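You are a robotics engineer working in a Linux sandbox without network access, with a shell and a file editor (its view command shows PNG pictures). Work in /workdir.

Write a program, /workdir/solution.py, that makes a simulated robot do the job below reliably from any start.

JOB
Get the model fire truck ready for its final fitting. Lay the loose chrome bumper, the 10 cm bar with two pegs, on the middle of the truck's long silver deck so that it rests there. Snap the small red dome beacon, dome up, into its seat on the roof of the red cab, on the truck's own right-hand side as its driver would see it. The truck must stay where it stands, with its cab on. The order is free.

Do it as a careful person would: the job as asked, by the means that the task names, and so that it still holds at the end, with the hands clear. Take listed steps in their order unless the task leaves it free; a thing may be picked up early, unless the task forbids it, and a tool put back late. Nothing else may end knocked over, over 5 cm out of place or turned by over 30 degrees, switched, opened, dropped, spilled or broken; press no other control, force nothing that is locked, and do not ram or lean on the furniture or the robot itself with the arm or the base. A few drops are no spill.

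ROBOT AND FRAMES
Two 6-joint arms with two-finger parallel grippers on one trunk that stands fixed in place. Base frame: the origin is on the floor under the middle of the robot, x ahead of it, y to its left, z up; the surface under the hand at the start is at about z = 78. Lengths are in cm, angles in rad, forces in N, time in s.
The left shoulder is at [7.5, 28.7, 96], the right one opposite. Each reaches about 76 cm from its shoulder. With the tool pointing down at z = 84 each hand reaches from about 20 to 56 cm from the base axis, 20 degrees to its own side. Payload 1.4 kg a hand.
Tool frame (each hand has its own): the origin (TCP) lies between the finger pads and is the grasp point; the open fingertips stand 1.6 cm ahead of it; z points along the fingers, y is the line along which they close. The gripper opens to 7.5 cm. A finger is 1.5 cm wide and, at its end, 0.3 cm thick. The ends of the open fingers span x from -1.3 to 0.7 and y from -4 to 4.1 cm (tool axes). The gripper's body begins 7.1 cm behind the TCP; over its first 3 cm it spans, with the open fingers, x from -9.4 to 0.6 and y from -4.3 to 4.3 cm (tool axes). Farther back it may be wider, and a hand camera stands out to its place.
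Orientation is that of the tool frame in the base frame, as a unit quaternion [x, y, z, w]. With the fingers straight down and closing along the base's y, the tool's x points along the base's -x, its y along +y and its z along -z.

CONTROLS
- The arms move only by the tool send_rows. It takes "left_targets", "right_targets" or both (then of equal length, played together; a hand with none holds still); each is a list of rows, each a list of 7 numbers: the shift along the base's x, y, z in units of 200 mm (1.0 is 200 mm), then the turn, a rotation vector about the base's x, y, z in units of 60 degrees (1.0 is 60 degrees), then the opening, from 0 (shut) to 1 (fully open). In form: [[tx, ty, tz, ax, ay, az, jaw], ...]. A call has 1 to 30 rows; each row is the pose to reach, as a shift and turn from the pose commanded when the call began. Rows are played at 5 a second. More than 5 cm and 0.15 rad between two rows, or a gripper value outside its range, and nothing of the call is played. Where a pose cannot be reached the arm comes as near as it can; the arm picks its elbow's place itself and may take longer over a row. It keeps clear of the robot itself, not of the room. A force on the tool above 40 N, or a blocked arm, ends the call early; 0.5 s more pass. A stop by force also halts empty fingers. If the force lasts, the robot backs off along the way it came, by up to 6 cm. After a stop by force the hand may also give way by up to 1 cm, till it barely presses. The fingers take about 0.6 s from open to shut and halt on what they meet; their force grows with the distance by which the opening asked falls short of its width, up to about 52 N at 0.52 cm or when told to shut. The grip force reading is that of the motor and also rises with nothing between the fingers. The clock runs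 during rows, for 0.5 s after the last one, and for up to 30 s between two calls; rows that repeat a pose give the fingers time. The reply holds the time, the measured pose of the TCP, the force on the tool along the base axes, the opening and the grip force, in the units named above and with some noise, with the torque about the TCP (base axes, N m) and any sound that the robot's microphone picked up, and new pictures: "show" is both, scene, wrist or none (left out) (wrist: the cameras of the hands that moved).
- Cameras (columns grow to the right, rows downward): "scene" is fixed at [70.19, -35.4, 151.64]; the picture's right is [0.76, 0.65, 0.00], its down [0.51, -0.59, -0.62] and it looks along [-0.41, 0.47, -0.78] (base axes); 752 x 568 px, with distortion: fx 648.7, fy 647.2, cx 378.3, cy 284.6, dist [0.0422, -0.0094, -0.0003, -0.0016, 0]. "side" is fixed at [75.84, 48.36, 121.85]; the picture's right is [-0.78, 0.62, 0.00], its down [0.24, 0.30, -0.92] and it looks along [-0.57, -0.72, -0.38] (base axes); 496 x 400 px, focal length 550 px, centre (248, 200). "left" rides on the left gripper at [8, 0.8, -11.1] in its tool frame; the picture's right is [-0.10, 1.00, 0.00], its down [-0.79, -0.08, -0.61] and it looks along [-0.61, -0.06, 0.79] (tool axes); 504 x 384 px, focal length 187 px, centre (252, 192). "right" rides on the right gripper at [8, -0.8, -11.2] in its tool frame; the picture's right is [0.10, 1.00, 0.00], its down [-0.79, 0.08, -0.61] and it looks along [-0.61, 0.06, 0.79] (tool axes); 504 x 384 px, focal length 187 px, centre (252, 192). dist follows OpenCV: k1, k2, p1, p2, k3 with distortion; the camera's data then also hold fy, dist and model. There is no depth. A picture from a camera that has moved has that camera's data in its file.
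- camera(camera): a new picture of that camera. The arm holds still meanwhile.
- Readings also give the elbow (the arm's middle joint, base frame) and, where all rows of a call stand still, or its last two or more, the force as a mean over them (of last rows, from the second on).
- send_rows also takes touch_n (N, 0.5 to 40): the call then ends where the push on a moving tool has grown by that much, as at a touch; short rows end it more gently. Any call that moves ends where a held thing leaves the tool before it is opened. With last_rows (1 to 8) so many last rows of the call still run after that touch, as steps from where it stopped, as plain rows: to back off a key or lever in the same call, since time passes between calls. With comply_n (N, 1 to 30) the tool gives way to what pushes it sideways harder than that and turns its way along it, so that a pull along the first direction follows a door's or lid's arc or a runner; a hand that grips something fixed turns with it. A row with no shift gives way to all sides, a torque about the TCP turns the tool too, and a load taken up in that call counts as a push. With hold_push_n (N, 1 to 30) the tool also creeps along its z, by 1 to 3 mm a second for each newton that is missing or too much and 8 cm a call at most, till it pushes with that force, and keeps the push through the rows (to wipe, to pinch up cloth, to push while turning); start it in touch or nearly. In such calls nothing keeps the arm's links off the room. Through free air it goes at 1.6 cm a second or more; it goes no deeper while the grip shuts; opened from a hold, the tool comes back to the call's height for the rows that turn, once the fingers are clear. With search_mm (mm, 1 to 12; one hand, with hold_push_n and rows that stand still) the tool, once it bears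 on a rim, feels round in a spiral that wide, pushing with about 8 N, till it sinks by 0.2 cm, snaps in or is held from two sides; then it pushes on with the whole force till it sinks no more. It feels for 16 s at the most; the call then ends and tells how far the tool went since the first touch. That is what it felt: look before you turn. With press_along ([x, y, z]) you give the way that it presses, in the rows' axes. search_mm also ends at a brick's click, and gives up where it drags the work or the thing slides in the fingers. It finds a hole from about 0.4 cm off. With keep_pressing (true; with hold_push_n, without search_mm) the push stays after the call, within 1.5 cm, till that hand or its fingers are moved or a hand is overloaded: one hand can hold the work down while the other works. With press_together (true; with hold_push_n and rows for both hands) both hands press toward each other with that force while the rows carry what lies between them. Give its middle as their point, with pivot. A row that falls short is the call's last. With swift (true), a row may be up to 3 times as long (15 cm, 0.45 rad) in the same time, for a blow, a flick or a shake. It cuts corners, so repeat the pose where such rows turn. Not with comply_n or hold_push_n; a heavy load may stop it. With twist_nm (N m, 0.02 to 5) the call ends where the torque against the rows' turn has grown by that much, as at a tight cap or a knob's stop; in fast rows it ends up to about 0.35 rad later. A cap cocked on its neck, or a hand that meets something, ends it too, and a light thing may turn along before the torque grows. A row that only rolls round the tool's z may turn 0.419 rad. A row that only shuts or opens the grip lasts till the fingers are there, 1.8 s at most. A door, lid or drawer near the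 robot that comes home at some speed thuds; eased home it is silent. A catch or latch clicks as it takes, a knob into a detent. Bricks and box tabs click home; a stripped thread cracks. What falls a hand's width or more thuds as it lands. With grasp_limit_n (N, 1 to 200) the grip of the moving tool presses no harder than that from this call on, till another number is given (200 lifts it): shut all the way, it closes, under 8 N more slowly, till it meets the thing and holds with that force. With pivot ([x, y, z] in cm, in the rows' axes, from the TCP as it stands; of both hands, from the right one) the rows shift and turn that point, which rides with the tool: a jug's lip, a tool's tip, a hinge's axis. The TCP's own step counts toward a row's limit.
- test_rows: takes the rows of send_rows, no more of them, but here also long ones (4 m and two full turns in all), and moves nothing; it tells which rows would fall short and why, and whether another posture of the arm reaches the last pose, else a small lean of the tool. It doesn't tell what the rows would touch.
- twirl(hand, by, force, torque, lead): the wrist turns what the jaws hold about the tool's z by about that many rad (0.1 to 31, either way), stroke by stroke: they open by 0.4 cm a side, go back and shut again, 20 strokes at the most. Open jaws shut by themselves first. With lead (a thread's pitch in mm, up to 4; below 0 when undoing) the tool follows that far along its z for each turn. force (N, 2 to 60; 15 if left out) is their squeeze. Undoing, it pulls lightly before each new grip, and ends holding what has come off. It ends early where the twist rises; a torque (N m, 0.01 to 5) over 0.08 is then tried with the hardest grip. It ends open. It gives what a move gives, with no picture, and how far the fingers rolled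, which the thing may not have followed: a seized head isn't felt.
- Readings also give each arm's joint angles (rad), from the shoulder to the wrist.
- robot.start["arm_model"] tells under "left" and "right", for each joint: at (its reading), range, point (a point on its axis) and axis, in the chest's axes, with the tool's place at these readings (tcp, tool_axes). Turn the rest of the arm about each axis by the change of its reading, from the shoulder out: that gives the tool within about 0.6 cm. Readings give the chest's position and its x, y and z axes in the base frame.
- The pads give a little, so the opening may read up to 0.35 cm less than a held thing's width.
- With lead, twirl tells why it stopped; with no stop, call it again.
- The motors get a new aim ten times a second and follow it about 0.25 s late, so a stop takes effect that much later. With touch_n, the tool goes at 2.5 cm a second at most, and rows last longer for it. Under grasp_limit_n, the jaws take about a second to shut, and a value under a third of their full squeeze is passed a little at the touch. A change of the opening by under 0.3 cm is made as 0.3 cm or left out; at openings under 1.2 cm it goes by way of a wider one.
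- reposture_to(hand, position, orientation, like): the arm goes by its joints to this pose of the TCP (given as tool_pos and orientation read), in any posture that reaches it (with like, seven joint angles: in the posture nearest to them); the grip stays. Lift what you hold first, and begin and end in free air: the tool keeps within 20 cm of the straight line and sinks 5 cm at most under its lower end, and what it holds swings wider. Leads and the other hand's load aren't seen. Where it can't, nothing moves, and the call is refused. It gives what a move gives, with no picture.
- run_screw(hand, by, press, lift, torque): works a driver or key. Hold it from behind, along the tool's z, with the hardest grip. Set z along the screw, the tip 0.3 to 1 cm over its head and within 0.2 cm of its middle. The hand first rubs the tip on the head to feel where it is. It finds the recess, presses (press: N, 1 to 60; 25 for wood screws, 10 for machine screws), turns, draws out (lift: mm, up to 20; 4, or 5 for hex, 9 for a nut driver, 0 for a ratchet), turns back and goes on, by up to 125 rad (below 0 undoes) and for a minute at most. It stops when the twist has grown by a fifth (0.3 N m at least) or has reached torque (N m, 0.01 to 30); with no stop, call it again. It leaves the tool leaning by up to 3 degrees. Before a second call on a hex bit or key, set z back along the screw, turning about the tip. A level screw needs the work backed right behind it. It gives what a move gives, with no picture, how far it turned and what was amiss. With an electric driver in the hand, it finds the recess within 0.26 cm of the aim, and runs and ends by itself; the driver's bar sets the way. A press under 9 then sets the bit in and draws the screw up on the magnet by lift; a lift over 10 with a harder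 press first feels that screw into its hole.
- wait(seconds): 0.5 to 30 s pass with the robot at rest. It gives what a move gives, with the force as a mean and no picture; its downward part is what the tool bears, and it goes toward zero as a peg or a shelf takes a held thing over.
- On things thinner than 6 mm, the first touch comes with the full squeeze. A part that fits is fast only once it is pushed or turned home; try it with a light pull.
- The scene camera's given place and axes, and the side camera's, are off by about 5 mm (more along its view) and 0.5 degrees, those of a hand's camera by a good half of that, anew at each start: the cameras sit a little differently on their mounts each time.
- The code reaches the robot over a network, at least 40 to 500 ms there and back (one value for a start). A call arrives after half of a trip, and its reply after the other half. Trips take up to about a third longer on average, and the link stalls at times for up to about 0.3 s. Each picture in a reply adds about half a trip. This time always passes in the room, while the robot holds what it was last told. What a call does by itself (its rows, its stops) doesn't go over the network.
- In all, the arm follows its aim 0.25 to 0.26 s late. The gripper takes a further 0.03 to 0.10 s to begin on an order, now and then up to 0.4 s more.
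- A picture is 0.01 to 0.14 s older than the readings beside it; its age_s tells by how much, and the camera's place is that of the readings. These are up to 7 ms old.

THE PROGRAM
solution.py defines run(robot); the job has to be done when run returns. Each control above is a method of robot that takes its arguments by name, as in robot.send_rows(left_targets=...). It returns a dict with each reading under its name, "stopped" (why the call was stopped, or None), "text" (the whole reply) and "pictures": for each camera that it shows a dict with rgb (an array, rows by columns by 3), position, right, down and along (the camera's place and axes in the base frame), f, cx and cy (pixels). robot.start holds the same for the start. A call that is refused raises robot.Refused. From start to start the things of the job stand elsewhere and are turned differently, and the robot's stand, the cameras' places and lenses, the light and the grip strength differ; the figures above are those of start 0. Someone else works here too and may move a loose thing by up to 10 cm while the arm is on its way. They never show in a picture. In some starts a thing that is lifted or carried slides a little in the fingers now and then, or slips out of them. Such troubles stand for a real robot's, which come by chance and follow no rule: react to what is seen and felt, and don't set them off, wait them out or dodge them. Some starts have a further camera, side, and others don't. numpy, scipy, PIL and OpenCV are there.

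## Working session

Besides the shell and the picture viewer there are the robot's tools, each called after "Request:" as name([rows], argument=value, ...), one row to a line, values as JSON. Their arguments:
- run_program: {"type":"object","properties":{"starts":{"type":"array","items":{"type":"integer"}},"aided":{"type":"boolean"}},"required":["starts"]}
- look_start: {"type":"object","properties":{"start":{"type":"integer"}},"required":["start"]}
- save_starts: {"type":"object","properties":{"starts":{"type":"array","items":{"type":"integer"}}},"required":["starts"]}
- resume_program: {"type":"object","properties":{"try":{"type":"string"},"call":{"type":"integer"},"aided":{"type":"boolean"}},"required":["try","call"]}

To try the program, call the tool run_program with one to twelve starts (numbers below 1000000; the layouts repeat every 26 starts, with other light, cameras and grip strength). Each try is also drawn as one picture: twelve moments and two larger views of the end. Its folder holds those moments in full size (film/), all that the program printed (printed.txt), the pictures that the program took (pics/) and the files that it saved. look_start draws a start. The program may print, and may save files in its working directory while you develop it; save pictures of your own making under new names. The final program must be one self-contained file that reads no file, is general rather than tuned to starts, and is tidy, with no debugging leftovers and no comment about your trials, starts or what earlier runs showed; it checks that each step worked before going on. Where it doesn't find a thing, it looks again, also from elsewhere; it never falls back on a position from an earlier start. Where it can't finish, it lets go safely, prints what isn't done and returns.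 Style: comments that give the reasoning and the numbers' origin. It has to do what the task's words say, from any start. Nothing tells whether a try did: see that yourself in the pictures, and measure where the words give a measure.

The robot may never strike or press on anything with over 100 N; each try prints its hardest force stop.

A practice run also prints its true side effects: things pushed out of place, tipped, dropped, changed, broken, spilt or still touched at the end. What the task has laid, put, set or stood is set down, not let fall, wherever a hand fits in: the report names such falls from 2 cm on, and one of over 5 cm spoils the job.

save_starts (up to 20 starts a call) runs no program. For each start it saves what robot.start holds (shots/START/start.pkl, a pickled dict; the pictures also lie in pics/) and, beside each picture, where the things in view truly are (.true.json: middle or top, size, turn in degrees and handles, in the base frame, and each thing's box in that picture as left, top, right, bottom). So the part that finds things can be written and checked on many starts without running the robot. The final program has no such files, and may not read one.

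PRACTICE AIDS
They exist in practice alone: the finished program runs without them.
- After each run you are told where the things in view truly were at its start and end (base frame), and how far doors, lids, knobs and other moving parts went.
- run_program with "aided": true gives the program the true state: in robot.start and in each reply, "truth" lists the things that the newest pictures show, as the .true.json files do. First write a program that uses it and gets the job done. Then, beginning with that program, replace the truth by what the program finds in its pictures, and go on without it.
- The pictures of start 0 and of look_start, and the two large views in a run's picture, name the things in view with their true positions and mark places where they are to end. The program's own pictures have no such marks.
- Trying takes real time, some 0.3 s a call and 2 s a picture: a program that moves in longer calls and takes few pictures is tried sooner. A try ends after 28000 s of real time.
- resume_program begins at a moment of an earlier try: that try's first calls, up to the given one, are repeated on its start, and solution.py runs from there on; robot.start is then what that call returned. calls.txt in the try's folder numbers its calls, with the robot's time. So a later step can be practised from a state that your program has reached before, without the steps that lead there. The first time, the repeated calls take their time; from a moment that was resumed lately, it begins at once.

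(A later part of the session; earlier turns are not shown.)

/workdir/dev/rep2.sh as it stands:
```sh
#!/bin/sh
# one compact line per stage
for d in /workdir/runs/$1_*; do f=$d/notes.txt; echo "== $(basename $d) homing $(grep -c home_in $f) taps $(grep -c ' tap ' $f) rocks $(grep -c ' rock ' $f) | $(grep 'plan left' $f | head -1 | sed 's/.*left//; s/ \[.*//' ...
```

Request:
run_program(starts=[143,144,145,146,147,148,149,150,151,152], aided=true)

```text
start 143: the program ran to its end; ended at 247 s after 141 calls; force stops 0; side effects: none; picture: runs/082_start143/film.png
truly, at the start (base frame, cm): chrome bumper middle [50.1, -6.1, 79.2], turned 161.0 degrees; truck deck top [40.2, -8.8, 83.8], turned -90.0 degrees; truck cab middle [40.0, 9.8, 83.8], turned -90.0 degrees; front left wheel middle [35.8, 7.5, 80.1], turned to -0.0 degrees (shut 0.0, open 360.0); boom rest middle [40.0, 2.3, 85.1], turned -90.0 degrees; front right wheel middle [44.2, 7.5, 80.1], turned to -0.0 degrees (shut 0.0, open 360.0); model fire truck middle [39.9, -7.9, 82.1], turned -90.0 degrees; roof beacon middle [52.0, 7.0, 78.6], turned -90.0 degrees; rear left wheel middle [36.5, -20.4, 80.1], turned to -0.0 degrees (shut 0.0, open 360.0); rear right wheel middle [43.4, -20.4, 80.1], turned to -0.0 degrees (shut 0.0, open 360.0); wax tin middle [60.5, -48.0, 78.7], turned -90.0 degrees; dusting brush middle [55.7, -68.4, 78.5], turned -89.0 degrees; cement brush middle [59.5, -66.1, 78.3], turned -92.0 degrees
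truly, at the end (base frame, cm): chrome bumper middle [40.3, -9.0, 85.0], turned -179.0 degrees; truck deck top [40.2, -9.0, 83.8], turned -90.0 degrees; truck cab middle [39.8, 9.6, 83.8], turned -89.0 degrees; rear left wheel middle [36.6, -20.6, 80.1], turned to 5.6 degrees (shut 0.0, open 360.0); rear right wheel middle [43.5, -20.6, 80.1], turned to 5.6 degrees (shut 0.0, open 360.0); roof beacon middle [42.4, 10.0, 87.7], turned -70.0 degrees; front left wheel middle [35.8, 7.3, 80.1], turned to 5.6 degrees (shut 0.0, open 360.0); model fire truck middle [39.9, -8.1, 82.1], turned -90.0 degrees; front right wheel middle [44.2, 7.3, 80.1], turned to 5.6 degrees (shut 0.0, open 360.0); boom rest middle [40.0, 2.1, 85.1], turned -90.0 degrees; wax tin middle [60.5, -48.0, 78.7], turned -90.0 degrees
truly, parts that move: front left wheel turns from 0 (shut) to 360 (open) degrees: -0 at the start, -0 to 5.6 on the way, 5.6 at the end; front right wheel turns from 0 (shut) to 360 (open) degrees: -0 at the start, -0 to 5.6 on the way, 5.6 at the end; rear left wheel turns from 0 (shut) to 360 (open) degrees: -0 at the start, -0 to 5.6 on the way, 5.6 at the end; rear right wheel turns from 0 (shut) to 360 (open) degrees: -0 at the start, -0 to 5.6 on the way, 5.6 at the end; clothes peg leg turns from 0 (shut) to 14 (open) degrees: -0 at the start, -0 to -0 on the way, -0 at the end
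   #103 heard: snap

start 144: the program ran to its end; ended at 193 s after 96 calls; force stops 0; side effects: none; picture: runs/082_start144/film.png
truly, at the start (base frame, cm): chrome bumper middle [56.1, -26.8, 79.2], turned -155.0 degrees; truck deck top [45.2, -8.8, 83.8], turned -90.0 degrees; truck cab middle [45.0, 9.8, 83.8], turned -90.0 degrees; front left wheel middle [40.8, 7.5, 80.1], turned to -0.0 degrees (shut 0.0, open 360.0); boom rest middle [45.0, 2.4, 85.1], turned -90.0 degrees; front right wheel middle [49.2, 7.5, 80.1], turned to -0.0 degrees (shut 0.0, open 360.0); model fire truck middle [44.9, -7.9, 82.1], turned -90.0 degrees; roof beacon middle [57.0, 7.0, 78.6], turned -90.0 degrees; rear left wheel middle [41.5, -20.4, 80.1], turned to -0.0 degrees (shut 0.0, open 360.0); rear right wheel middle [48.4, -20.4, 80.1], turned to -0.0 degrees (shut 0.0, open 360.0); wax tin middle [65.5, -48.0, 78.7], turned -90.0 degrees
truly, at the end (base frame, cm): chrome bumper middle [45.7, -8.9, 85.0], turned -180.0 degrees; truck deck top [45.2, -9.0, 83.8], turned -90.0 degrees; truck cab middle [44.9, 9.7, 83.8], turned -88.0 degrees; rear left wheel middle [41.6, -20.6, 80.1], turned to 5.6 degrees (shut 0.0, open 360.0); rear right wheel middle [48.5, -20.6, 80.1], turned to 5.6 degrees (shut 0.0, open 360.0); roof beacon middle [47.5, 10.1, 87.7], turned -69.0 degrees; front left wheel middle [40.8, 7.3, 80.1], turned to 5.5 degrees (shut 0.0, open 360.0); model fire truck middle [44.9, -8.1, 82.1], turned -90.0 degrees
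truly, parts that move: front left wheel turns from 0 (shut) to 360 (open) degrees: -0 at the start, -0 to 5.5 on the way, 5.5 at the end; front right wheel turns from 0 (shut) to 360 (open) degrees: -0 at the start, -0 to 5.5 on the way, 5.5 at the end; rear left wheel turns from 0 (shut) to 360 (open) degrees: -0 at the start, -0 to 5.6 on the way, 5.6 at the end; rear right wheel turns from 0 (shut) to 360 (open) degrees: -0 at the start, -0 to 5.6 on the way, 5.6 at the end
   #55 heard: snap

start 145: the program ran to its end; ended at 613 s after 426 calls; force stops 0; side effects: none; picture: runs/082_start145/film.png
truly, at the start (base frame, cm): chrome bumper middle [52.4, -13.3, 79.3], turned 148.0 degrees; truck deck top [40.2, -13.8, 83.8], turned -90.0 degrees; truck cab middle [40.0, 4.8, 83.8], turned -90.0 degrees; front left wheel middle [35.8, 2.5, 80.1], turned to -0.0 degrees (shut 0.0, open 360.0); boom rest middle [40.0, -2.7, 85.1], turned -90.0 degrees; front right wheel middle [44.2, 2.5, 80.1], turned to -0.0 degrees (shut 0.0, open 360.0); model fire truck middle [39.9, -12.9, 82.1], turned -90.0 degrees; roof beacon middle [52.0, 2.0, 78.6], turned -90.0 degrees; rear left wheel middle [36.5, -25.4, 80.1], turned to -0.0 degrees (shut 0.0, open 360.0); rear right wheel middle [43.4, -25.4, 80.1], turned to -0.0 degrees (shut 0.0, open 360.0); wax tin middle [60.5, -53.0, 78.7], turned -90.0 degrees
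truly, at the end (base frame, cm): chrome bumper middle [40.1, -14.2, 85.0], turned -179.0 degrees; truck deck top [40.2, -14.4, 83.8], turned -90.0 degrees; truck cab middle [39.8, 4.1, 83.8], turned -89.0 degrees; rear left wheel middle [36.6, -26.0, 80.1], turned to 17.0 degrees (shut 0.0, open 360.0); rear right wheel middle [43.5, -26.0, 80.1], turned to 16.9 degrees (shut 0.0, open 360.0); model fire truck middle [39.9, -13.6, 82.1], turned -90.0 degrees; boom rest middle [40.0, -3.3, 85.1], turned -90.0 degrees; roof beacon middle [42.4, 4.5, 87.7], turned -73.0 degrees; front left wheel middle [35.8, 1.9, 80.1], turned to 17.0 degrees (shut 0.0, open 360.0)
truly, parts that move: front left wheel turns from 0 (shut) to 360 (open) degrees: -0 at the start, -0 to 17 on the way, 17 at the end; front right wheel turns from 0 (shut) to 360 (open) degrees: -0 at the start, -0 to 16.9 on the way, 16.9 at the end; rear left wheel turns from 0 (shut) to 360 (open) degrees: -0 at the start, -0 to 17 on the way, 17 at the end; rear right wheel turns from 0 (shut) to 360 (open) degrees: -0 at the start, -0 to 16.9 on the way, 16.9 at the end; clothes peg leg turns from 0 (shut) to 14 (open) degrees: -0 at the start, -0 to -0 on the way, -0 at the end; magnifier head turns from -15 (shut) to 60 (open) degrees: -0 at the start, -0 to -0 on the way, -0 at the end; boom turns from 0 (shut) to 45 (open) degrees: 0 at the start, 0 to 0 on the way, 0 at the end
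   #386 heard: snap

start 146: the program ran to its end; ended at 204 s after 116 calls; force stops 0; side effects: none; picture: runs/082_start146/film.png
truly, at the start (base frame, cm): chrome bumper middle [57.0, -20.8, 79.4], turned -149.0 degrees; truck deck top [45.2, -8.8, 83.8], turned -90.0 degrees; truck cab middle [45.0, 9.8, 83.8], turned -90.0 degrees; front left wheel middle [40.8, 7.5, 80.1], turned to -0.0 degrees (shut 0.0, open 360.0); boom rest middle [45.0, 2.3, 85.1], turned -90.0 degrees; model fire truck middle [44.9, -7.9, 82.1], turned -90.0 degrees; front right wheel middle [49.2, 7.5, 80.1], turned to -0.0 degrees (shut 0.0, open 360.0); rear left wheel middle [41.5, -20.4, 80.1], turned to -0.0 degrees (shut 0.0, open 360.0); roof beacon middle [57.0, 7.0, 78.6], turned -90.0 degrees; wax tin middle [65.5, -48.0, 78.7], turned -90.0 degrees
truly, at the end (base frame, cm): chrome bumper middle [57.0, -20.8, 79.4], turned -149.0 degrees; truck deck top [45.2, -9.0, 83.8], turned -90.0 degrees; truck cab middle [45.1, 9.8, 83.8], turned -90.0 degrees; rear left wheel middle [41.6, -20.6, 80.1], turned to 5.6 degrees (shut 0.0, open 360.0); roof beacon middle [47.7, 10.2, 87.7], turned -70.0 degrees; front left wheel middle [40.8, 7.3, 80.1], turned to 5.6 degrees (shut 0.0, open 360.0)
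truly, parts that move: front left wheel turns from 0 (shut) to 360 (open) degrees: -0 at the start, -0 to 5.6 on the way, 5.6 at the end; front right wheel turns from 0 (shut) to 360 (open) degrees: -0 at the start, -0 to 5.6 on the way, 5.6 at the end; rear left wheel turns from 0 (shut) to 360 (open) degrees: -0 at the start, -0 to 5.6 on the way, 5.6 at the end
   #101 heard: snap
lay_bumper: the bumper is out of reach
lay_bumper: the bumper is out of reach
lay_bumper: the bumper is out of reach
lay_bumper: the bumper is out of reach
lay_bumper: the bumper is out of reach
Not done: the bumper is not on the deck

start 147: the program ran to its end; ended at 228 s after 127 calls; force stops 0; side effects: none; picture: runs/082_start147/film.png
truly, at the start (base frame, cm): chrome bumper middle [62.8, -12.3, 79.2], turned 173.0 degrees; truck deck top [50.2, -3.8, 83.8], turned -90.0 degrees; truck cab middle [50.0, 14.8, 83.8], turned -90.0 degrees; rear left wheel middle [46.5, -15.4, 80.1], turned to -0.0 degrees (shut 0.0, open 360.0); model fire truck middle [49.9, -2.9, 82.1], turned -90.0 degrees; front left wheel middle [45.8, 12.5, 80.1], turned to -0.0 degrees (shut 0.0, open 360.0); boom rest middle [50.0, 7.3, 85.1], turned -90.0 degrees; roof beacon middle [62.0, 12.0, 78.6], turned -90.0 degrees
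truly, at the end (base frame, cm): chrome bumper middle [50.4, -3.2, 85.0], turned -179.0 degrees; truck deck top [50.2, -3.2, 83.8], turned -90.0 degrees; truck cab middle [49.9, 15.4, 83.8], turned -89.0 degrees; rear left wheel middle [46.6, -14.8, 80.1], turned to -16.9 degrees (shut 0.0, open 360.0); roof beacon middle [52.5, 15.9, 87.7], turned -67.0 degrees; front left wheel middle [45.8, 13.1, 80.1], turned to -16.8 degrees (shut 0.0, open 360.0); boom rest middle [50.0, 8.0, 85.1], turned -90.0 degrees
truly, parts that move: rear left wheel turns from 0 (shut) to 360 (open) degrees: -0 at the start, -17 to -0 on the way, -16.9 at the end; front left wheel turns from 0 (shut) to 360 (open) degrees: -0 at the start, -17 to -0 on the way, -16.8 at the end; front right wheel turns from 0 (shut) to 360 (open) degrees: -5.7 at the start, -5.7 to -5.6 on the way, -5.7 at the end; rear right wheel turns from 0 (shut) to 360 (open) degrees: -5.6 at the start, -5.6 to -5.6 on the way, -5.6 at the end
   #90 heard: snap

start 148: the program ran to its end; ended at 234 s after 143 calls; force stops 0; side effects: none; picture: runs/082_start148/film.png
truly, at the start (base frame, cm): chrome bumper middle [52.4, -20.5, 79.4], turned 152.0 degrees; truck deck top [40.2, -8.8, 83.8], turned -90.0 degrees; truck cab middle [40.0, 9.8, 83.8], turned -90.0 degrees; front left wheel middle [35.8, 7.5, 80.1], turned to -0.0 degrees (shut 0.0, open 360.0); boom rest middle [40.0, 2.3, 85.1], turned -90.0 degrees; front right wheel middle [44.2, 7.5, 80.1], turned to -0.0 degrees (shut 0.0, open 360.0); model fire truck middle [39.9, -7.9, 82.1], turned -90.0 degrees; roof beacon middle [52.0, 7.0, 78.6], turned -90.0 degrees; rear left wheel middle [36.5, -20.4, 80.1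], turned to -0.0 degrees (shut 0.0, open 360.0); rear right wheel middle [43.4, -20.4, 80.1], turned to -0.0 degrees (shut 0.0, open 360.0); wax tin middle [60.5, -48.0, 78.7], turned -90.0 degrees; dusting brush middle [55.7, -68.4, 78.5], turned -89.0 degrees
truly, at the end (base frame, cm): chrome bumper middle [40.6, -9.8, 85.0], turned 179.0 degrees; truck deck top [40.2, -9.0, 83.8], turned -90.0 degrees; truck cab middle [39.8, 9.7, 83.8], turned -89.0 degrees; rear left wheel middle [36.5, -20.6, 80.1], turned to 5.6 degrees (shut 0.0, open 360.0); rear right wheel middle [43.4, -20.6, 80.1], turned to 5.6 degrees (shut 0.0, open 360.0); roof beacon middle [42.4, 10.1, 87.7], turned -77.0 degrees; front left wheel middle [35.8, 7.3, 80.1], turned to 5.6 degrees (shut 0.0, open 360.0); model fire truck middle [39.9, -8.1, 82.1], turned -90.0 degrees; front right wheel middle [44.2, 7.3, 80.1], turned to 5.6 degrees (shut 0.0, open 360.0); boom rest middle [40.0, 2.1, 85.1], turned -90.0 degrees; clothes peg leg middle [57.1, 59.0, 79.0], turned to -0.0 degrees (shut 0.0, open 14.0)
truly, parts that move: front left wheel turns from 0 (shut) to 360 (open) degrees: -0 at the start, -0 to 5.6 on the way, 5.6 at the end; front right wheel turns from 0 (shut) to 360 (open) degrees: -0 at the start, -0 to 5.6 on the way, 5.6 at the end; rear left wheel turns from 0 (shut) to 360 (open) degrees: -0 at the start, -0 to 5.6 on the way, 5.6 at the end; rear right wheel turns from 0 (shut) to 360 (open) degrees: -0 at the start, -0 to 5.6 on the way, 5.6 at the end; clothes peg leg turns from 0 (shut) to 14 (open) degrees: -0 at the start, -0 to -0 on the way, -0 at the end
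   #103 heard: snap

start 149: the program ran to its end; ended at 200 s after 90 calls; force stops 0; side effects: none; picture: runs/082_start149/film.png
truly, at the start (base frame, cm): chrome bumper middle [51.6, -29.4, 79.2], turned -173.0 degrees; truck deck top [40.2, -13.8, 83.8], turned -90.0 degrees; truck cab middle [40.0, 4.8, 83.8], turned -90.0 degrees; front left wheel middle [35.8, 2.5, 80.1], turned to -0.0 degrees (shut 0.0, open 360.0); boom rest middle [40.0, -2.7, 85.1], turned -90.0 degrees; front right wheel middle [44.2, 2.5, 80.1], turned to -0.0 degrees (shut 0.0, open 360.0); model fire truck middle [39.9, -12.9, 82.1], turned -90.0 degrees; rear left wheel middle [36.5, -25.4, 80.1], turned to -0.0 degrees (shut 0.0, open 360.0); roof beacon middle [52.0, 2.0, 78.6], turned -90.0 degrees; rear right wheel middle [43.4, -25.4, 80.1], turned to -0.0 degrees (shut 0.0, open 360.0); wax tin middle [60.5, -53.0, 78.7], turned -90.0 degrees
truly, at the end (base frame, cm): chrome bumper middle [40.7, -13.7, 85.0], turned 1.0 degrees; truck deck top [40.2, -14.4, 83.8], turned -90.0 degrees; truck cab middle [40.1, 4.1, 83.8], turned -91.0 degrees; rear left wheel middle [36.5, -26.0, 80.1], turned to 16.9 degrees (shut 0.0, open 360.0); rear right wheel middle [43.4, -26.0, 80.1], turned to 16.9 degrees (shut 0.0, open 360.0); model fire truck middle [39.9, -13.6, 82.1], turned -90.0 degrees; roof beacon middle [42.7, 4.4, 87.7], turned -72.0 degrees; boom rest middle [40.0, -3.3, 85.1], turned -90.0 degrees; clothes peg leg middle [57.1, 54.0, 79.0], turned to -0.0 degrees (shut 0.0, open 14.0); clothes peg middle [57.0, 53.5, 78.4], turned -95.0 degrees; front left wheel middle [35.8, 1.9, 80.1], turned to 16.9 degrees (shut 0.0, open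 360.0)
truly, parts that move: front left wheel turns from 0 (shut) to 360 (open) degrees: -0 at the start, -0 to 17.1 on the way, 16.9 at the end; front right wheel turns from 0 (shut) to 360 (open) degrees: -0 at the start, -0 to 17.1 on the way, 16.9 at the end; rear left wheel turns from 0 (shut) to 360 (open) degrees: -0 at the start, -0 to 16.9 on the way, 16.9 at the end; rear right wheel turns from 0 (shut) to 360 (open) degrees: -0 at the start, -0 to 17.1 on the way, 16.9 at the end; clothes peg leg turns from 0 (shut) to 14 (open) degrees: -0 at the start, -0 to -0 on the way, -0 at the end; boom turns from 0 (shut) to 45 (open) degrees: 0 at the start, 0 to 0 on the way, 0 at the end
   #44 heard: snap
lay_bumper: the bumper has been moved

start 150: the program ran to its end; ended at 274 s after 129 calls; force stops 0; side effects: none; picture: runs/082_start150/film.png
truly, at the start (base frame, cm): chrome bumper middle [56.6, -19.3, 79.4], turned 124.0 degrees; truck deck top [45.2, -3.8, 83.8], turned -90.0 degrees; truck cab middle [45.0, 14.8, 83.8], turned -90.0 degrees; front left wheel middle [40.8, 12.5, 80.1], turned to -0.0 degrees (shut 0.0, open 360.0); boom rest middle [45.0, 7.3, 85.1], turned -90.0 degrees; front right wheel middle [49.2, 12.5, 80.1], turned to -0.0 degrees (shut 0.0, open 360.0); model fire truck middle [44.9, -2.9, 82.1], turned -90.0 degrees; roof beacon middle [57.0, 12.0, 78.6], turned -90.0 degrees; rear left wheel middle [41.5, -15.4, 80.1], turned to -0.0 degrees (shut 0.0, open 360.0); rear right wheel middle [48.4, -15.4, 80.1], turned to -0.0 degrees (shut 0.0, open 360.0); wax tin middle [65.5, -43.0, 78.7], turned -90.0 degrees; dusting brush middle [60.7, -63.4, 78.5], turned -89.0 degrees
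truly, at the end (base frame, cm): chrome bumper middle [45.1, -4.1, 85.0], turned -179.0 degrees; truck deck top [45.2, -4.0, 83.8], turned -90.0 degrees; truck cab middle [45.0, 14.6, 83.8], turned -90.0 degrees; rear left wheel middle [41.6, -15.6, 80.1], turned to 5.7 degrees (shut 0.0, open 360.0); rear right wheel middle [48.5, -15.6, 80.1], turned to 5.6 degrees (shut 0.0, open 360.0); boom rest middle [45.0, 7.1, 85.1], turned -90.0 degrees; front right wheel middle [49.2, 12.3, 80.1], turned to 5.5 degrees (shut 0.0, open 360.0)
truly, parts that move: front left wheel turns from 0 (shut) to 360 (open) degrees: -0 at the start, -0 to 5.5 on the way, 5.5 at the end; front right wheel turns from 0 (shut) to 360 (open) degrees: -0 at the start, -0 to 5.5 on the way, 5.5 at the end; rear left wheel turns from 0 (shut) to 360 (open) degrees: -0 at the start, -0 to 5.7 on the way, 5.7 at the end; rear right wheel turns from 0 (shut) to 360 (open) degrees: -0 at the start, -0 to 5.6 on the way, 5.6 at the end; boom turns from 0 (shut) to 45 (open) degrees: 0 at the start, 0 to 0 on the way, 0 at the end
seat_beacon: the beacon is not in the fingers
seat_beacon: the beacon is not to be seen
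seat_beacon: the beacon is not to be seen
seat_beacon: the beacon is not to be seen
seat_beacon: the beacon is not to be seen
Not done: the beacon is not in its seat

start 151: the program ran to its end; ended at 225 s after 114 calls; force stops 0; side effects: none; picture: runs/082_start151/film.png
truly, at the start (base frame, cm): chrome bumper middle [58.5, -15.2, 79.3], turned 5.0 degrees; truck deck top [45.2, -3.8, 83.8], turned -90.0 degrees; truck cab middle [45.0, 14.8, 83.8], turned -90.0 degrees; front left wheel middle [40.8, 12.5, 80.1], turned to -0.0 degrees (shut 0.0, open 360.0); boom rest middle [45.0, 7.3, 85.1], turned -90.0 degrees; front right wheel middle [49.2, 12.5, 80.1], turned to -0.0 degrees (shut 0.0, open 360.0); model fire truck middle [44.9, -2.9, 82.1], turned -90.0 degrees; rear left wheel middle [41.5, -15.4, 80.1], turned to -0.0 degrees (shut 0.0, open 360.0); roof beacon middle [57.0, 12.0, 78.6], turned -90.0 degrees; rear right wheel middle [48.4, -15.4, 80.1], turned to -0.0 degrees (shut 0.0, open 360.0); wax tin middle [65.5, -43.0, 78.7], turned -90.0 degrees
truly, at the end (base frame, cm): chrome bumper middle [45.4, -4.0, 85.0], turned 180.0 degrees; truck deck top [45.2, -4.0, 83.8], turned -90.0 degrees; truck cab middle [44.9, 14.7, 83.8], turned -88.0 degrees; rear left wheel middle [41.6, -15.6, 80.1], turned to 5.7 degrees (shut 0.0, open 360.0); roof beacon middle [47.5, 15.1, 87.7], turned -67.0 degrees; front left wheel middle [40.8, 12.3, 80.1], turned to 5.5 degrees (shut 0.0, open 360.0); rear right wheel middle [48.5, -15.6, 80.1], turned to 5.6 degrees (shut 0.0, open 360.0); boom rest middle [45.0, 7.1, 85.1], turned -90.0 degrees; front right wheel middle [49.2, 12.3, 80.1], turned to 5.4 degrees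 (shut 0.0, open 360.0)
truly, parts that move: front left wheel turns from 0 (shut) to 360 (open) degrees: -0 at the start, -0 to 5.5 on the way, 5.5 at the end; front right wheel turns from 0 (shut) to 360 (open) degrees: -0 at the start, -0 to 5.4 on the way, 5.4 at the end; rear left wheel turns from 0 (shut) to 360 (open) degrees: -0 at the start, -0 to 5.7 on the way, 5.7 at the end; rear right wheel turns from 0 (shut) to 360 (open) degrees: -0 at the start, -0 to 5.6 on the way, 5.6 at the end; boom turns from 0 (shut) to 45 (open) degrees: 0 at the start, 0 to 0 on the way, 0 at the end
   #75 heard: snap

start 152: the program ran to its end; ended at 543 s after 460 calls; force stops 0; side effects: none; picture: runs/082_start152/film.png
truly, at the start (base frame, cm): chrome bumper middle [56.7, -16.0, 79.4], turned -63.0 degrees; truck deck top [45.2, -8.8, 83.8], turned -90.0 degrees; truck cab middle [45.0, 9.8, 83.8], turned -90.0 degrees; front left wheel middle [40.8, 7.5, 80.1], turned to -0.0 degrees (shut 0.0, open 360.0); boom rest middle [45.0, 2.4, 85.1], turned -90.0 degrees; model fire truck middle [44.9, -7.9, 82.1], turned -90.0 degrees; front right wheel middle [49.2, 7.5, 80.1], turned to -0.0 degrees (shut 0.0, open 360.0); rear left wheel middle [41.5, -20.4, 80.1], turned to -0.0 degrees (shut 0.0, open 360.0); rear right wheel middle [48.4, -20.4, 80.1], turned to -0.0 degrees (shut 0.0, open 360.0); roof beacon middle [57.0, 7.0, 78.6], turned -90.0 degrees
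truly, at the end (base frame, cm): chrome bumper middle [45.7, -9.0, 85.0], turned 4.0 degrees; truck deck top [45.2, -9.0, 83.8], turned -90.0 degrees; truck cab middle [45.0, 9.8, 83.8], turned -89.0 degrees; rear left wheel middle [41.6, -20.6, 80.1], turned to 5.5 degrees (shut 0.0, open 360.0); rear right wheel middle [48.5, -20.6, 80.1], turned to 5.6 degrees (shut 0.0, open 360.0); roof beacon middle [47.6, 10.2, 87.7], turned -74.0 degrees; front left wheel middle [40.8, 7.3, 80.1], turned to 5.6 degrees (shut 0.0, open 360.0); model fire truck middle [45.0, -8.1, 82.1], turned -90.0 degrees
truly, parts that move: front left wheel turns from 0 (shut) to 360 (open) degrees: -0 at the start, -0 to 5.7 on the way, 5.6 at the end; front right wheel turns from 0 (shut) to 360 (open) degrees: -0 at the start, -0 to 5.6 on the way, 5.6 at the end; rear left wheel turns from 0 (shut) to 360 (open) degrees: -0 at the start, -0 to 5.6 on the way, 5.5 at the end; rear right wheel turns from 0 (shut) to 360 (open) degrees: -0 at the start, -0 to 5.7 on the way, 5.6 at the end
   #417 heard: snap
```

```bash
cd /workdir/dev; ./rep2.sh 082; grep -v home_in ../runs/082_start150/notes.txt | head -20 | cut -c1-220; echo; grep -v -E 'home_in| tap |pull' ../runs/082_start146/notes.txt | tail -22 | cut -c1-200
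```

```text
== 082_start143 homing 44 taps 1 rocks 0 |  (20.50 -50 24) t0 w0.59  |  right (12.00 (-90 (-0.15 0 0) 2.80 0) 0 12 0)  w 1.39 t1 y161  | bu[  0.5 -18.6  85. ] t0 y-179
== 082_start144 homing 21 taps 1 rocks 0 |  (28.07 -50 30) t1 w0.59  |  right (8.00 (-90 (-0.15 0 0) 2.80 0) 0 8 0)  w 1.41 t0 y-155  | bu[  0.8 -18.6  85. ] t0 y-180
== 082_start145 homing 35 taps 46 rocks 0 |  (27.12 -55 30) t0 w0.59  |  right (8.39 (-90 (-0.15 0 0) 2.80 0) 0 8 0)  w 1.39 t2 y147  | bu[  0.3 -18.3  85. ] t0 y-179
== 082_start146 homing 13 taps 8 rocks 0 |  (27.59 -50 30) t2 w0.58  |   | 
#112 TROUBLE lay_bumper the bumper is out of reach be[ 2.6 0.4 87.7] t0 y-70> bu[ 11.9 -30.6 79.4] t3 y-149 
#113 TROUBLE lay_bumper the bumper is out of reach be[ 2.6 0.4 87.7] t0 y-70> bu[ 11.9 -30.6 79.4] t3 y-149 
#114 TROUBLE lay_bumper the bumper is out of reach be[ 2.6 0.4 87.7] t0 y-70> bu[ 11.9 -30.6 79.4] t3 y-149 
#115 TROUBLE lay_bumper the bumper is out of reach be[ 2.6 0.4 87.7] t0 y-70> bu[ 11.9 -30.6 79.4] t3 y-149 
#116 TROUBLE lay_bumper the bumper is out of reach be[ 2.6 0.4 87.7] t0 y-70> bu[ 11.9 -30.6 79.4] t3 y-149 
== 082_start147 homing 22 taps 5 rocks 0 |  (65.50 -55 33) t0 w0.6  |  right (64.50 (90 (-0.15 0 0) 2.80 0) 0 -20 12)  w 1.38 t3 y170  | bu[  0.5 -18.6  85. ] t0 y-179
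== 082_start148 homing 17 taps 10 rocks 0 |  (17.50 -50 21) t7 w0.6  |  right (0.00 (-90 (-0.15 0 0) 2.80 0) 0 0 0)  w 1.4 t4 y151  | bu[  0.8 -19.5  85. ] t0 y179
== 082_start149 homing 14 taps 1 rocks 0 |  (20.50 -50 24) t0 w0.61  |  right (0.00 (90 (-0.15 0 0) 2.80 0) 0 0 0)  w 1.4 t0 y-171  | bu[  0.6 -17.8  85. ] t0 y1
#60 TROUBLE lay_bumper the bumper has been moved be[ 2.6 0.4 87.7] t0 y-72> bu[ 9.5 -41. 79.2] t0 y-171 
== 082_start150 homing 27 taps 0 rocks 0 |  (29.61 -55 30) t112 w0.0  |  right (16.00 (-90 (-0.15 0 0) 2.80 0) 0 16 0)  w 1.4 t3 y124  | bu[  0.1 -18.7  85. ] t0 y-179
#64 TROUBLE seat_beacon the beacon is not in the fingers be[ 14.1 -12.2 78.5] t112 y139> bu[ 11.6 -33.9 79.4] t2 y124 
#78 TROUBLE seat_beacon the beacon is not to be seen be[ 14. -12.3 78.5] t104 y164(old)> bu[ 11.6 -33.9 79.4] t2 y124 
#86 TROUBLE seat_beacon the beacon is not to be seen be[ 14. -12.3 78.5] t104 y164(old)> bu[ 11.6 -33.9 79.4] t2 y124 
#94 TROUBLE seat_beacon the beacon is not to be seen be[ 14. -12.3 78.5] t104 y164(old)> bu[ 11.6 -33.9 79.4] t2 y124 
#102 TROUBLE seat_beacon the beacon is not to be seen be[ 14. -12.3 78.5] t104 y164(old)> bu[ 11.6 -33.9 79.4] t2 y124 
== 082_start151 homing 26 taps 2 rocks 0 |  (24.12 -55 27) t4 w0.6  |  right (10.00 (-90 (-0.15 0 0) 2.80 0) 0 0 4)  w 1.41 t3 y4  | bu[  0.5 -18.7  85. ] t0 y180
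== 082_start152 homing 29 taps 53 rocks 0 |  (31.33 -55 30) t2 w0.59  |  right (16.00 (90 (-0.15 0 0) 2.80 0) 0 16 0)  w 1.39 t2 y-62  | bu[  0.7 -18.8  85. ] t0 y4
#4 truck [44.42 15.29  0.  ] -0.29 
#5 seek beacon ((0.26 [12.2 -2.9 78.8]) (0.07 [ 40.3 -11.4  78.8])) 
#7 lookout <r dp[-0.67  0.76  0.23] dR[-1.1 -1.2 -1.3] be[12.  -2.8 78.6] t0 y-90> True 
#10 touch <r dp[-0.67  0.76  0.23] dR[-1.1 -1.2 -1.3] be[12.  -2.7 78.6] t0 y-90> 0.90 0.10 
#12 lookout <l dp[-1.07  0.72  0.36] dR[-2.4  0.2  6.8] be[12.  -2.7 78.6] t0 y-90> True 
#12 plan left (29.61 -55 30) [12.2 -2.9 78.8] 
#14 hover ((0.31 [12.4 -2.5 78.8])) <l dp[-1.07  0.72  0.36] dR[-2.4  0.2  6.8] be[12.  -2.7 78.6] t0 y-90> 
#20 touch <l dp[-1.07  0.72  0.36] dR[-2.4  0.2  6.8] be[12.  -2.7 78.6] t0 y-90> 0.90 0.20 
#25 touch <l dp[-1.07  0.72  0.16] dR[-2.4  0.2  6.8] be[12.  -2.7 78.6] t0 y-90> 0.90 0.00 
#62 before close <l dp[-1.07  0.72  0.13] dR[-2.4  0.2  6.8] be[12.  -2.6 78.6] t0 y-90> [0.4  0.   1.55] 18 18 [-0.06 -0.04 -0.01] 
#64 closed <l dp[-1.07  0.72  0.13] dR[-2.4  0.2  6.8] be[ 14.1 -12.2  78.5] t112 y139> 0.0 [0.01 0.02 0.  ] 
#64 TROUBLE seat_beacon the beacon is not in the fingers <l dp[-1.07  0.72  0.13] dR[-2.4  0.2  6.8] be[ 14.1 -12.2  78.5] t112 y139> bu[ 11.6 -33.9  79.4] t2 y124 
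#71 seek beacon ((0.12 [ 14.3 -12.1  78.8]) (0.07 [ 40.3 -11.2  78.8])) 
#72 seek beacon () 
#74 lookout <l dp[-1.03  0.89  0.25] dR[-2.6  0.3  6.8] be[ 14.  -12.3  78.5] t104 y164> True 
#75 seek beacon ((0.12 [ 13.9 -11.9  78.8]) (0.07 [17.8 15.8 78.8])) 
#77 lookout <r dp[-0.64  0.95  0.24] dR[-1.1 -1.  -1.3] be[ 14.  -12.3  78.5] t104 y164> True 
#78 seek beacon () 
#78 TROUBLE seat_beacon the beacon is not to be seen <l dp[-1.03  0.89  0.25] dR[-2.6  0.3  6.8] be[ 14.  -12.3  78.5] t104 y164(old)> bu[ 11.6 -33.9  79.4] t2 y124 
#79 seek beacon ((0.12 [ 14.3 -12.1  78.8]) (0.07 [ 40.3 -11.2  78.8])) 

#11 lookout <l dp[-0.17  0.29  0.2 ] dR[ 0.2 -0.7  1.1] be[12.  -2.6 78.6] t0 y-90> True 
#11 plan left (27.59 -50 30) [12.1 -2.5 78.8] 
#13 hover ((0.33 [12.1 -2.3 78.8])) <l dp[-0.17  0.29  0.2 ] dR[ 0.2 -0.7  1.1] be[12.  -2.6 78.6] t0 y-90> 
#17 touch <l dp[-0.17  0.29  0.2 ] dR[ 0.2 -0.7  1.1] be[12.  -2.6 78.6] t0 y-90> 0.90 0.03 
#22 touch <l dp[-0.17  0.29  0.17] dR[ 0.2 -0.7  1.1] be[12.  -2.6 78.6] t0 y-90> 0.90 0.04 
#37 before close <l dp[-0.17  0.29  0.15] dR[ 0.2 -0.7  1.1] be[12.  -2.6 78.6] t0 y-90> [0.44 0.   1.61] 7 7 [0.01 0.02 0.06] 
#39 closed <l dp[-0.17  0.29  0.15] dR[ 0.2 -0.7  1.1] be[12.  -2.6 78.6] t2 y-89> 0.58 [-0.01 -0.01  0.01] 
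#41 lifted <l dp[-0.17  0.29  0.15] dR[ 0.2 -0.7  1.1] be[12.1 -2.6 81.5] t2 y-89> 0.58 [ 0.58 -0.03  1.53] 
#43 over seat True <l dp[-0.31  0.36  0.34] dR[ 0.2 -0.7  1.1] be[ 2.7  0.5 90.9] t3 y-69> 0.58 [252.07 168.66] [251.68 168.82] 
#104 opened <l dp[-0.39  0.05  0.36] dR[ 0.2 -0.7  1.1] be[ 2.6  0.4 87.7] t0 y-70> True 
#107 released <l dp[-0.39  0.05  0.36] dR[ 0.2 -0.7  1.1] be[ 2.6  0.4 87.7] t0 y-70> True 
#112 sight bumper 0.45 [ 1.4 -7.4 83.8] ([ 1.29 -7.38 83.8 ] 4.75) bu[ 11.9 -30.6  79.4] t3 y-149
#112 TROUBLE lay_bumper the bumper is out of reach <l dp[-0.39  0.05  0.36] dR[ 0.2 -0.7  1.1] be[ 2.6  0.4 87.7] t0 y-70> bu[ 11.9 -30.6  79.4] t3 y-149 
#113 sight bumper 0.44 [ 1.4 -7.4 83.8] ([ 1.29 -7.38 83.8 ] 4.75) bu[ 11.9 -30.6  79.4] t3 y-149
#113 TROUBLE lay_bumper the bumper is out of reach <l dp[-0.39  0.05  0.36] dR[ 0.2 -0.7  1.1] be[ 2.6  0.4 87.7] t0 y-70> bu[ 11.9 -30.6  79.4] t3 y-149 
#114 sight bumper 0.44 [ 1.4 -7.4 83.8] ([ 1.29 -7.38 83.8 ] 4.75) bu[ 11.9 -30.6  79.4] t3 y-149
#114 TROUBLE lay_bumper the bumper is out of reach <l dp[-0.39  0.05  0.36] dR[ 0.2 -0.7  1.1] be[ 2.6  0.4 87.7] t0 y-70> bu[ 11.9 -30.6  79.4] t3 y-149 
#115 sight bumper 0.44 [ 1.4 -7.4 83.8] ([ 1.28 -7.37 83.8 ] 4.75) bu[ 11.9 -30.6  79.4] t3 y-149
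#115 TROUBLE lay_bumper the bumper is out of reach <l dp[-0.39  0.05  0.36] dR[ 0.2 -0.7  1.1] be[ 2.6  0.4 87.7] t0 y-70> bu[ 11.9 -30.6  79.4] t3 y-149 
#116 sight bumper 0.45 [ 1.4 -7.4 83.8] ([ 1.29 -7.38 83.8 ] 4.75) bu[ 11.9 -30.6  79.4] t3 y-149
#116 TROUBLE lay_bumper the bumper is out of reach <l dp[-0.39  0.05  0.36] dR[ 0.2 -0.7  1.1] be[ 2.6  0.4 87.7] t0 y-70> bu[ 11.9 -30.6  79.4] t3 y-149 
#116 cpu 17.52 
```

```bash
cd /workdir/runs; for d in $(ls | awk -F_ '{print $1}' | uniq); do f=$(ls -d ${d}_* | head -1); n=$(grep -c grasp_limit $f/solution.py 2>/dev/null); [ "$n" != "0" ] && echo "$d: $(grep -o 'grasp_limit_n[^)]*' $f/solution.py | sort | uniq | tr '\n' ';' | cut -c1-150)"; done; cat /workdir/dev/z1.py; cat 081_start139/printed.txt | cut -c1-250 | head -30; cat /workdir/dev/c1.py
```

```text
003: 
008: grasp_limit_n=20;
010: grasp_limit_n=25;grasp_limit_n=6;
014: grasp_limit_n=20;
024: grasp_limit_n=20;
025: grasp_limit_n=20;
027: grasp_limit_n=lim;
039: grasp_limit_n':100} if variant=='limitjaw' else {};
062: grasp_limit_n=200;grasp_limit_n=lim;
065: grasp_limit_n=200;grasp_limit_n=3;
075: grasp_limit_n=200;grasp_limit_n=lim;
081: grasp_limit_n=200;grasp_limit_n=4;
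import numpy as np
def run(robot):
    p0=np.array(robot.start['left_tool_pos'])
    def go(o,n=1,**k):
        r=robot.send_rows(left_targets=[[0]*6+[o/7.5]]*n,**k); c=robot.camera(camera='left'); b=[t for t in c['truth'] if 'beacon' in t['name']][0]
        print(o,k,(r['left_tool_pos']-p0).round(2),r['left_gripper_width'],r['left_grasp_force'],b['centre'],b['tilt'],r['time_s'])
    STEPS
1.25 {} [ 0.08 -0.09 -0.12] 1.2 0.0 [52.0, 12.0, 78.6] 0 83.3
0 {'grasp_limit_n': 4} [ 0.16 -0.12  0.13] 0.62 28.8 [52.2, 11.9, 78.7] 0 84.6
0 {'grasp_limit_n': 200} [ 0.15 -0.12  0.12] 0.62 29.4 [52.2, 11.9, 78.7] 0 85.6
import glob,re,sys,numpy as np,pickle
np.set_printoptions(precision=2,suppress=True,linewidth=200)
A=lambda s:np.array(s.split(),float)
for run in sys.argv[1:]:
  for d in sorted(glob.glob('/workdir/runs/%s_*'%run)):
    T=open(d+'/notes.txt').read()
    m=re.search(r'#(\d+) +home_in \[([^]]*)\] *\n#\d+ before close.*> \[([^]]*)\][^\n]*\n#\d+ closed <.*\] t(\d+).*> (\S+) \[([^]]*)\]',T)
    if not m: continue
    yaw,pitch=map(float,re.findall(r'plan left \(\S+ (\S+) (\S+)\)',T[:m.start()])[-1]); f=np.array([np.cos(np.radians(yaw)),np.sin(np.radians(yaw)),0]); s=np.array([-f[1],f[0],0])
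    e,j=-A(m[2]),A(m[6]); l=re.search(r'lifted <.*\] t(\d+).*> (\S+) \[([^]]*)\]',T)
    sh=(A(l[3])-A(m[3])) if l else np.zeros(3)
    print(d.split('/')[-1].replace('start',''),'p%2d'%pitch,'off f%+.2f s%+.2f z%+.2f'%(e@f,e@s,e[2]),'| jump f%+.2f s%+.2f z%+.2f'%(j@f,j@s,j[2]),'| t%2s w%s'%(m[4],m[5]),'| shift x%+.2f y%+.2f'%tuple(sh[:2]))grep: 003_start8/solution.py: No such file or directory
```

```bash
cd /workdir/dev; python3 sh.py 082_start150 61:z 62:z 64:z; cat sh.py | head -30; sed -n 58,66p ../runs/082_start150/calls.txt | cut -c1-200
```

```text
# usage: sh.py run n[:crop] ...   crop: f(ull) z(oom at tips) m(edium)
import sys,pickle,cv2,numpy as np,glob
run=glob.glob('/workdir/runs/'+sys.argv[1]+'*')[0]; L=pickle.load(open(run+'/log.pkl','rb')); ims=[]
for a in sys.argv[2:]:
    n,k=(a.split(':')+['f'])[:2]; p=list(L[int(n)-1][1]['pictures'].values())[0]; im=cv2.imdecode(p['rgb'],1)
    if k=='z': im=im[140:200,215:295]
    if k=='m': im=im[95:230,165:345]
    im=cv2.resize(im,(400,300),interpolation=cv2.INTER_CUBIC if k!='f' else cv2.INTER_AREA); ims.append(cv2.putText(im,n,(3,15),0,.5,(255,255,0)))
while len(ims)%3 and len(ims)>3: ims.append(ims[0]*0)
cv2.imwrite('/workdir/dev/m.png',np.vstack([np.hstack(ims[i:i+3]) for i in range(0,len(ims),3)])[...,::-1])
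58 96.6 s camera
59 99.4 s send_rows
60 99.5 s camera
61 102.3 s send_rows
62 102.5 s camera
63 103.7 s send_rows
64 103.8 s camera
65 105.8 s send_rows
66 107.7 s send_rowsTraceback (most recent call last):
  File "/workdir/dev/sh.py", line 5, in <module>
    n,k=(a.split(':')+['f'])[:2]; p=list(L[int(n)-1][1]['pictures'].values())[0]; im=cv2.imdecode(p['rgb'],1)
                                    ~~~~~~~~~~~~~~~~~~~~~~~~~~~~~~~~~~~~~~~~~^^^
IndexError: list index out of range
```

```bash
cd /workdir/dev; python3 sh.py 082_start150 62:z 64:z 62:m;  python3 c1.py 060 061 064 067 069 077 082; for r in 062 065 075; do ls -d ../runs/${r}_*; done; cat ../runs/075_start132/printed.txt | cut -c1-200 | head; tail -25 ../runs/062*/solution.py | cut -c1-220
```

```text
060_12 p27 off f-0.08 s-0.01 z+0.01 | jump f-0.01 s-0.02 z+0.03 | t 0 w0.6 | shift x+0.06 y-0.04
060_17 p33 off f-0.00 s+0.03 z+0.06 | jump f-0.02 s+0.03 z+0.00 | t 1 w0.58 | shift x-0.03 y+0.01
060_3 p18 off f+0.00 s-0.03 z+0.05 | jump f+0.00 s+0.00 z-0.01 | t 2 w0.59 | shift x+0.03 y+0.02
060_7 p24 off f+0.08 s-0.03 z+0.06 | jump f+0.05 s-0.00 z+0.04 | t 1 w0.6 | shift x+0.02 y-0.01
061_104 p21 off f+0.07 s+0.02 z+0.06 | jump f-0.01 s+0.02 z+0.00 | t 3 w0.59 | shift x-0.04 y+0.02
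061_105 p27 off f-0.02 s+0.03 z+0.03 | jump f+0.22 s+0.08 z+0.34 | t10 w0.59 | shift x+0.11 y+0.01
061_106 p15 off f+0.00 s+0.00 z+0.06 | jump f+0.07 s+0.06 z-0.24 | t13 w0.76 | shift x-0.21 y-0.03
061_108 p27 off f-0.13 s-0.01 z-0.01 | jump f+0.14 s+0.21 z+0.30 | t 2 w0.6 | shift x+0.29 y+0.09
061_109 p12 off f-0.02 s-0.01 z-0.05 | jump f+0.02 s-0.01 z+0.02 | t 3 w0.61 | shift x+0.04 y-0.01
061_110 p27 off f+0.01 s-0.04 z-0.00 | jump f+0.01 s+0.04 z+0.04 | t11 w0.63 | shift x-0.22 y+0.02
061_112 p24 off f+0.07 s-0.03 z-0.07 | jump f+0.02 s-0.02 z+0.01 | t 7 w0.65 | shift x+0.03 y+0.02
061_113 p 9 off f+0.06 s-0.02 z+0.04 | jump f+0.06 s+0.08 z+0.05 | t 2 w0.62 | shift x-0.04 y+0.00
061_114 p30 off f-0.02 s-0.01 z-0.07 | jump f+0.07 s+0.11 z+0.17 | t 3 w0.59 | shift x+0.18 y-0.03
061_115 p 9 off f+0.12 s+0.04 z+0.06 | jump f-0.10 s-0.07 z+0.07 | t 0 w0.6 | shift x+0.08 y-0.04
064_106 p15 off f-0.10 s+0.01 z+0.06 | jump f+0.01 s+0.01 z+0.00 | t 0 w0.59 | shift x+0.04 y+0.03
064_108 p27 off f+0.01 s-0.02 z+0.02 | jump f-0.00 s+0.01 z+0.01 | t 2 w0.6 | shift x+0.00 y-0.01
064_110 p27 off f+0.02 s+0.02 z-0.02 | jump f+0.09 s+0.05 z+0.17 | t20 w0.58 | shift x-0.10 y+0.00
064_114 p30 off f-0.03 s-0.03 z-0.03 | jump f-0.01 s+0.03 z-0.01 | t 1 w0.59 | shift x+0.09 y-0.03
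064_116 p30 off f-0.01 s-0.02 z-0.05 | jump f-0.01 s+0.03 z+0.00 | t 2 w0.6 | shift x+0.01 y+0.01
064_117 p18 off f+0.03 s-0.02 z-0.06 | jump f-0.01 s+0.01 z+0.00 | t 5 w0.6 | shift x+0.07 y-0.01
064_118 p27 off f-0.04 s-0.00 z-0.04 | jump f+0.01 s-0.01 z+0.00 | t 2 w0.6 | shift x-0.02 y-0.01
064_119 p27 off f-0.05 s-0.04 z+0.02 | jump f-0.00 s+0.01 z+0.00 | t 2 w0.62 | shift x+0.04 y-0.03
064_120 p30 off f+0.08 s+0.01 z+0.01 | jump f-0.10 s-0.02 z-0.02 | t 0 w0.53 | shift x+0.00 y+0.00
064_121 p33 off f-0.06 s-0.02 z-0.02 | jump f-0.01 s-0.00 z+0.01 | t10 w0.62 | shift x-0.12 y-0.05
067_122 p18 off f+0.14 s-0.01 z-0.02 | jump f-0.07 s-0.05 z+0.01 | t 4 w0.61 | shift x+0.01 y-0.05
067_123 p24 off f+0.07 s+0.01 z+0.02 | jump f+0.05 s+0.03 z+0.06 | t 8 w0.61 | shift x+0.04 y-0.01
067_124 p24 off f+0.08 s-0.03 z-0.01 | jump f+0.03 s+0.04 z+0.13 | t 1 w0.6 | shift x+0.02 y+0.01
067_125 p21 off f+0.05 s-0.01 z-0.02 | jump f+0.15 s+0.09 z+0.29 | t 1 w0.61 | shift x+0.15 y-0.01
067_126 p30 off f+0.06 s+0.00 z+0.06 | jump f-0.01 s+0.02 z+0.00 | t 2 w0.59 | shift x+0.03 y-0.01
067_127 p24 off f-0.01 s+0.03 z-0.04 | jump f-0.01 s+0.02 z+0.01 | t 1 w0.62 | shift x+0.10 y+0.03
067_128 p12 off f+0.01 s+0.01 z-0.00 | jump f-0.02 s+0.01 z+0.00 | t 2 w0.61 | shift x+0.05 y-0.01
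067_129 p21 off f-0.01 s-0.00 z+0.02 | jump f+0.01 s+0.01 z+0.01 | t 0 w0.59 | shift x+0.11 y-0.07
069_130 p21 off f-0.07 s+0.01 z+0.05 | jump f+0.03 s-0.05 z+0.02 | t 0 w0.61 | shift x+0.09 y+0.01
069_131 p27 off f-0.08 s-0.01 z+0.05 | jump f-0.05 s+0.05 z-0.01 | t 1 w0.61 | shift x+0.09 y-0.03
069_132 p18 off f-0.02 s-0.03 z-0.04 | jump f+0.09 s+0.10 z+0.31 | t16 w0.54 | shift x+0.00 y+0.00
069_133 p15 off f+0.08 s+0.03 z-0.00 | jump f-0.01 s+0.02 z-0.01 | t 5 w0.59 | shift x-0.02 y-0.02
069_134 p24 off f+0.05 s+0.03 z-0.01 | jump f-0.01 s+0.01 z+0.00 | t 2 w0.62 | shift x+0.04 y+0.02
069_135 p12 off f-0.01 s-0.02 z-0.05 | jump f-0.02 s+0.03 z+0.05 | t 0 w0.61 | shift x-0.02 y-0.06
069_136 p24 off f-0.03 s+0.01 z-0.02 | jump f-0.00 s+0.03 z+0.02 | t 0 w0.61 | shift x+0.01 y-0.04
069_137 p24 off f-0.08 s-0.01 z+0.00 | jump f+0.00 s+0.00 z+0.02 | t 1 w0.58 | shift x+0.08 y-0.04
077_131 p30 off f-0.06 s+0.00 z-0.00 | jump f+0.08 s+0.04 z+0.10 | t 2 w0.58 | shift x+0.25 y+0.01
077_132 p21 off f-0.01 s-0.02 z+0.04 | jump f+0.01 s+0.01 z+0.00 | t 1 w0.59 | shift x+0.07 y+0.00
077_137 p30 off f+0.01 s+0.02 z+0.01 | jump f+0.01 s-0.01 z+0.00 | t 2 w0.61 | shift x+0.08 y+0.03
077_138 p27 off f+0.02 s-0.01 z+0.01 | jump f+0.00 s+0.00 z+0.10 | t 1 w0.59 | shift x+0.03 y-0.02
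077_139 p15 off f+0.06 s-0.02 z+0.02 | jump f+0.69 s+0.42 z+1.25 | t114 w0.0 | shift x-0.35 y+0.11
077_140 p30 off f+0.01 s+0.03 z-0.01 | jump f-0.00 s+0.01 z+0.00 | t 3 w0.59 | shift x+0.01 y+0.01
077_141 p12 off f+0.06 s+0.03 z-0.01 | jump f+0.01 s+0.00 z+0.03 | t 1 w0.62 | shift x+0.05 y+0.02
077_142 p30 off f-0.07 s+0.01 z-0.01 | jump f+0.01 s+0.02 z+0.06 | t 2 w0.57 | shift x+0.11 y+0.01
082_143 p24 off f-0.00 s+0.01 z+0.00 | jump f+0.01 s+0.00 z+0.01 | t 0 w0.59 | shift x+0.05 y-0.03
082_144 p30 off f-0.02 s+0.01 z+0.03 | jump f-0.01 s+0.02 z+0.00 | t 1 w0.59 | shift x-0.02 y-0.03
082_145 p30 off f-0.01 s+0.01 z+0.02 | jump f+0.01 s-0.01 z+0.00 | t 0 w0.59 | shift x-0.02 y+0.04
082_146 p30 off f-0.01 s-0.00 z+0.04 | jump f+0.00 s-0.01 z+0.01 | t 2 w0.58 | shift x+0.14 y-0.03
082_147 p33 off f+0.02 s+0.03 z+0.04 | jump f-0.02 s-0.06 z+0.08 | t 0 w0.6 | shift x+0.00 y+0.02
082_148 p21 off f-0.07 s-0.01 z+0.00 | jump f+0.18 s+0.07 z+0.14 | t 7 w0.6 | shift x+0.13 y+0.01
082_149 p24 off f-0.05 s-0.01 z+0.00 | jump f-0.02 s+0.01 z+0.00 | t 0 w0.61 | shift x+0.06 y+0.00
082_150 p30 off f-0.01 s-0.02 z-0.03 | jump f-0.01 s+0.02 z+0.00 | t112 w0.0 | shift x+0.00 y+0.00
082_151 p27 off f-0.01 s-0.04 z+0.03 | jump f+0.00 s+0.00 z-0.01 | t 4 w0.6 | shift x-0.01 y-0.03
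082_152 p30 off f-0.05 s+0.02 z+0.04 | jump f+0.00 s+0.02 z+0.01 | t 2 w0.59 | shift x+0.04 y+0.00
../runs/062_start110
../runs/065_start106
../runs/065_start110
../runs/065_start120
../runs/065_start121
../runs/075_start132
lim 20 [ 0.04 -0.04 -0.11] w 0.57 22.9 be[12.2 -2.8 78.6] t16 y-98
pressed [-0.07 -0.1  -0.28] w 0.57 23.3 be[12.2 -2.8 78.6] t17 y-98
lim 10 [-0.07 -0.1  -0.28] w 0.6 12.8 be[12.2 -2.8 78.6] t17 y-97
pressed [-0.07 -0.09 -0.28] w 0.6 12.8 be[12.2 -2.8 78.6] t17 y-97
lim 5 [-0.07 -0.09 -0.28] w 0.62 7.1 be[12.2 -2.8 78.6] t17 y-97
pressed [-0.07 -0.09 -0.28] w 0.62 7.4 be[12.2 -2.8 78.6] t17 y-97
full [-0.07 -0.09 -0.29] w 0.53 56.7 be[12.2 -2.8 78.6] t17 y-98
end the robot refused a move: row 1 steps farther than a row can; nothing moved
        d='/workdir/runs/'+RESUME[0]
        fake=replay.Fake(pickle.load(open(d+'/start.pkl','rb')),pickle.load(open(d+'/log.pkl','rb'))); real=robot
        class Both:
            start=fake.start; Refused=real.Refused
            def __getattr__(s,name): return getattr(fake if fake.n<RESUME[1] else real,name)
        robot=Both()
    _run2(robot)
RESUME=('061_start110',41) if 0 else None
import replay
def run(robot):
    st=pickle.load(open('/workdir/runs/061_start110/start.pkl','rb'))
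    def row(j,n=1,dz=0,**k):
        t=S['time_s']; p=np.array(S['left_tool_pos'])
        r=robot.send_rows(left_targets=[[0,0,dz*(i+1)/n/20,0,0,0,j/7.5] for i in range(n)],**k); S.update(r)
        return '%.1fs w%.2f d%s'%(r['time_s']-t,r['left_gripper_width'],np.array(r['left_tool_pos'])-p)
    def wait():
        p=np.array(S['left_tool_pos']); r=robot.wait(seconds=0.5); S.update(r); return '%.1f:w%.2f d%.2f'%(r['time_s'],r['left_gripper_width'],length(np.array(r['left_tool_pos'])-p))
    S=dict(robot.start)
    row(1.6,4,3)
    for lim in (1,2,4):
        for w in (7.5,3.0):
            row(w,grasp_limit_n=200)
            print(lim,w,row(0,grasp_limit_n=lim),S['time_s'],[wait() for _ in range(3)], row(0,grasp_limit_n=200))
    for k in range(4):
        print([row(1.6),row(1.6),row(0),row(0)])
```

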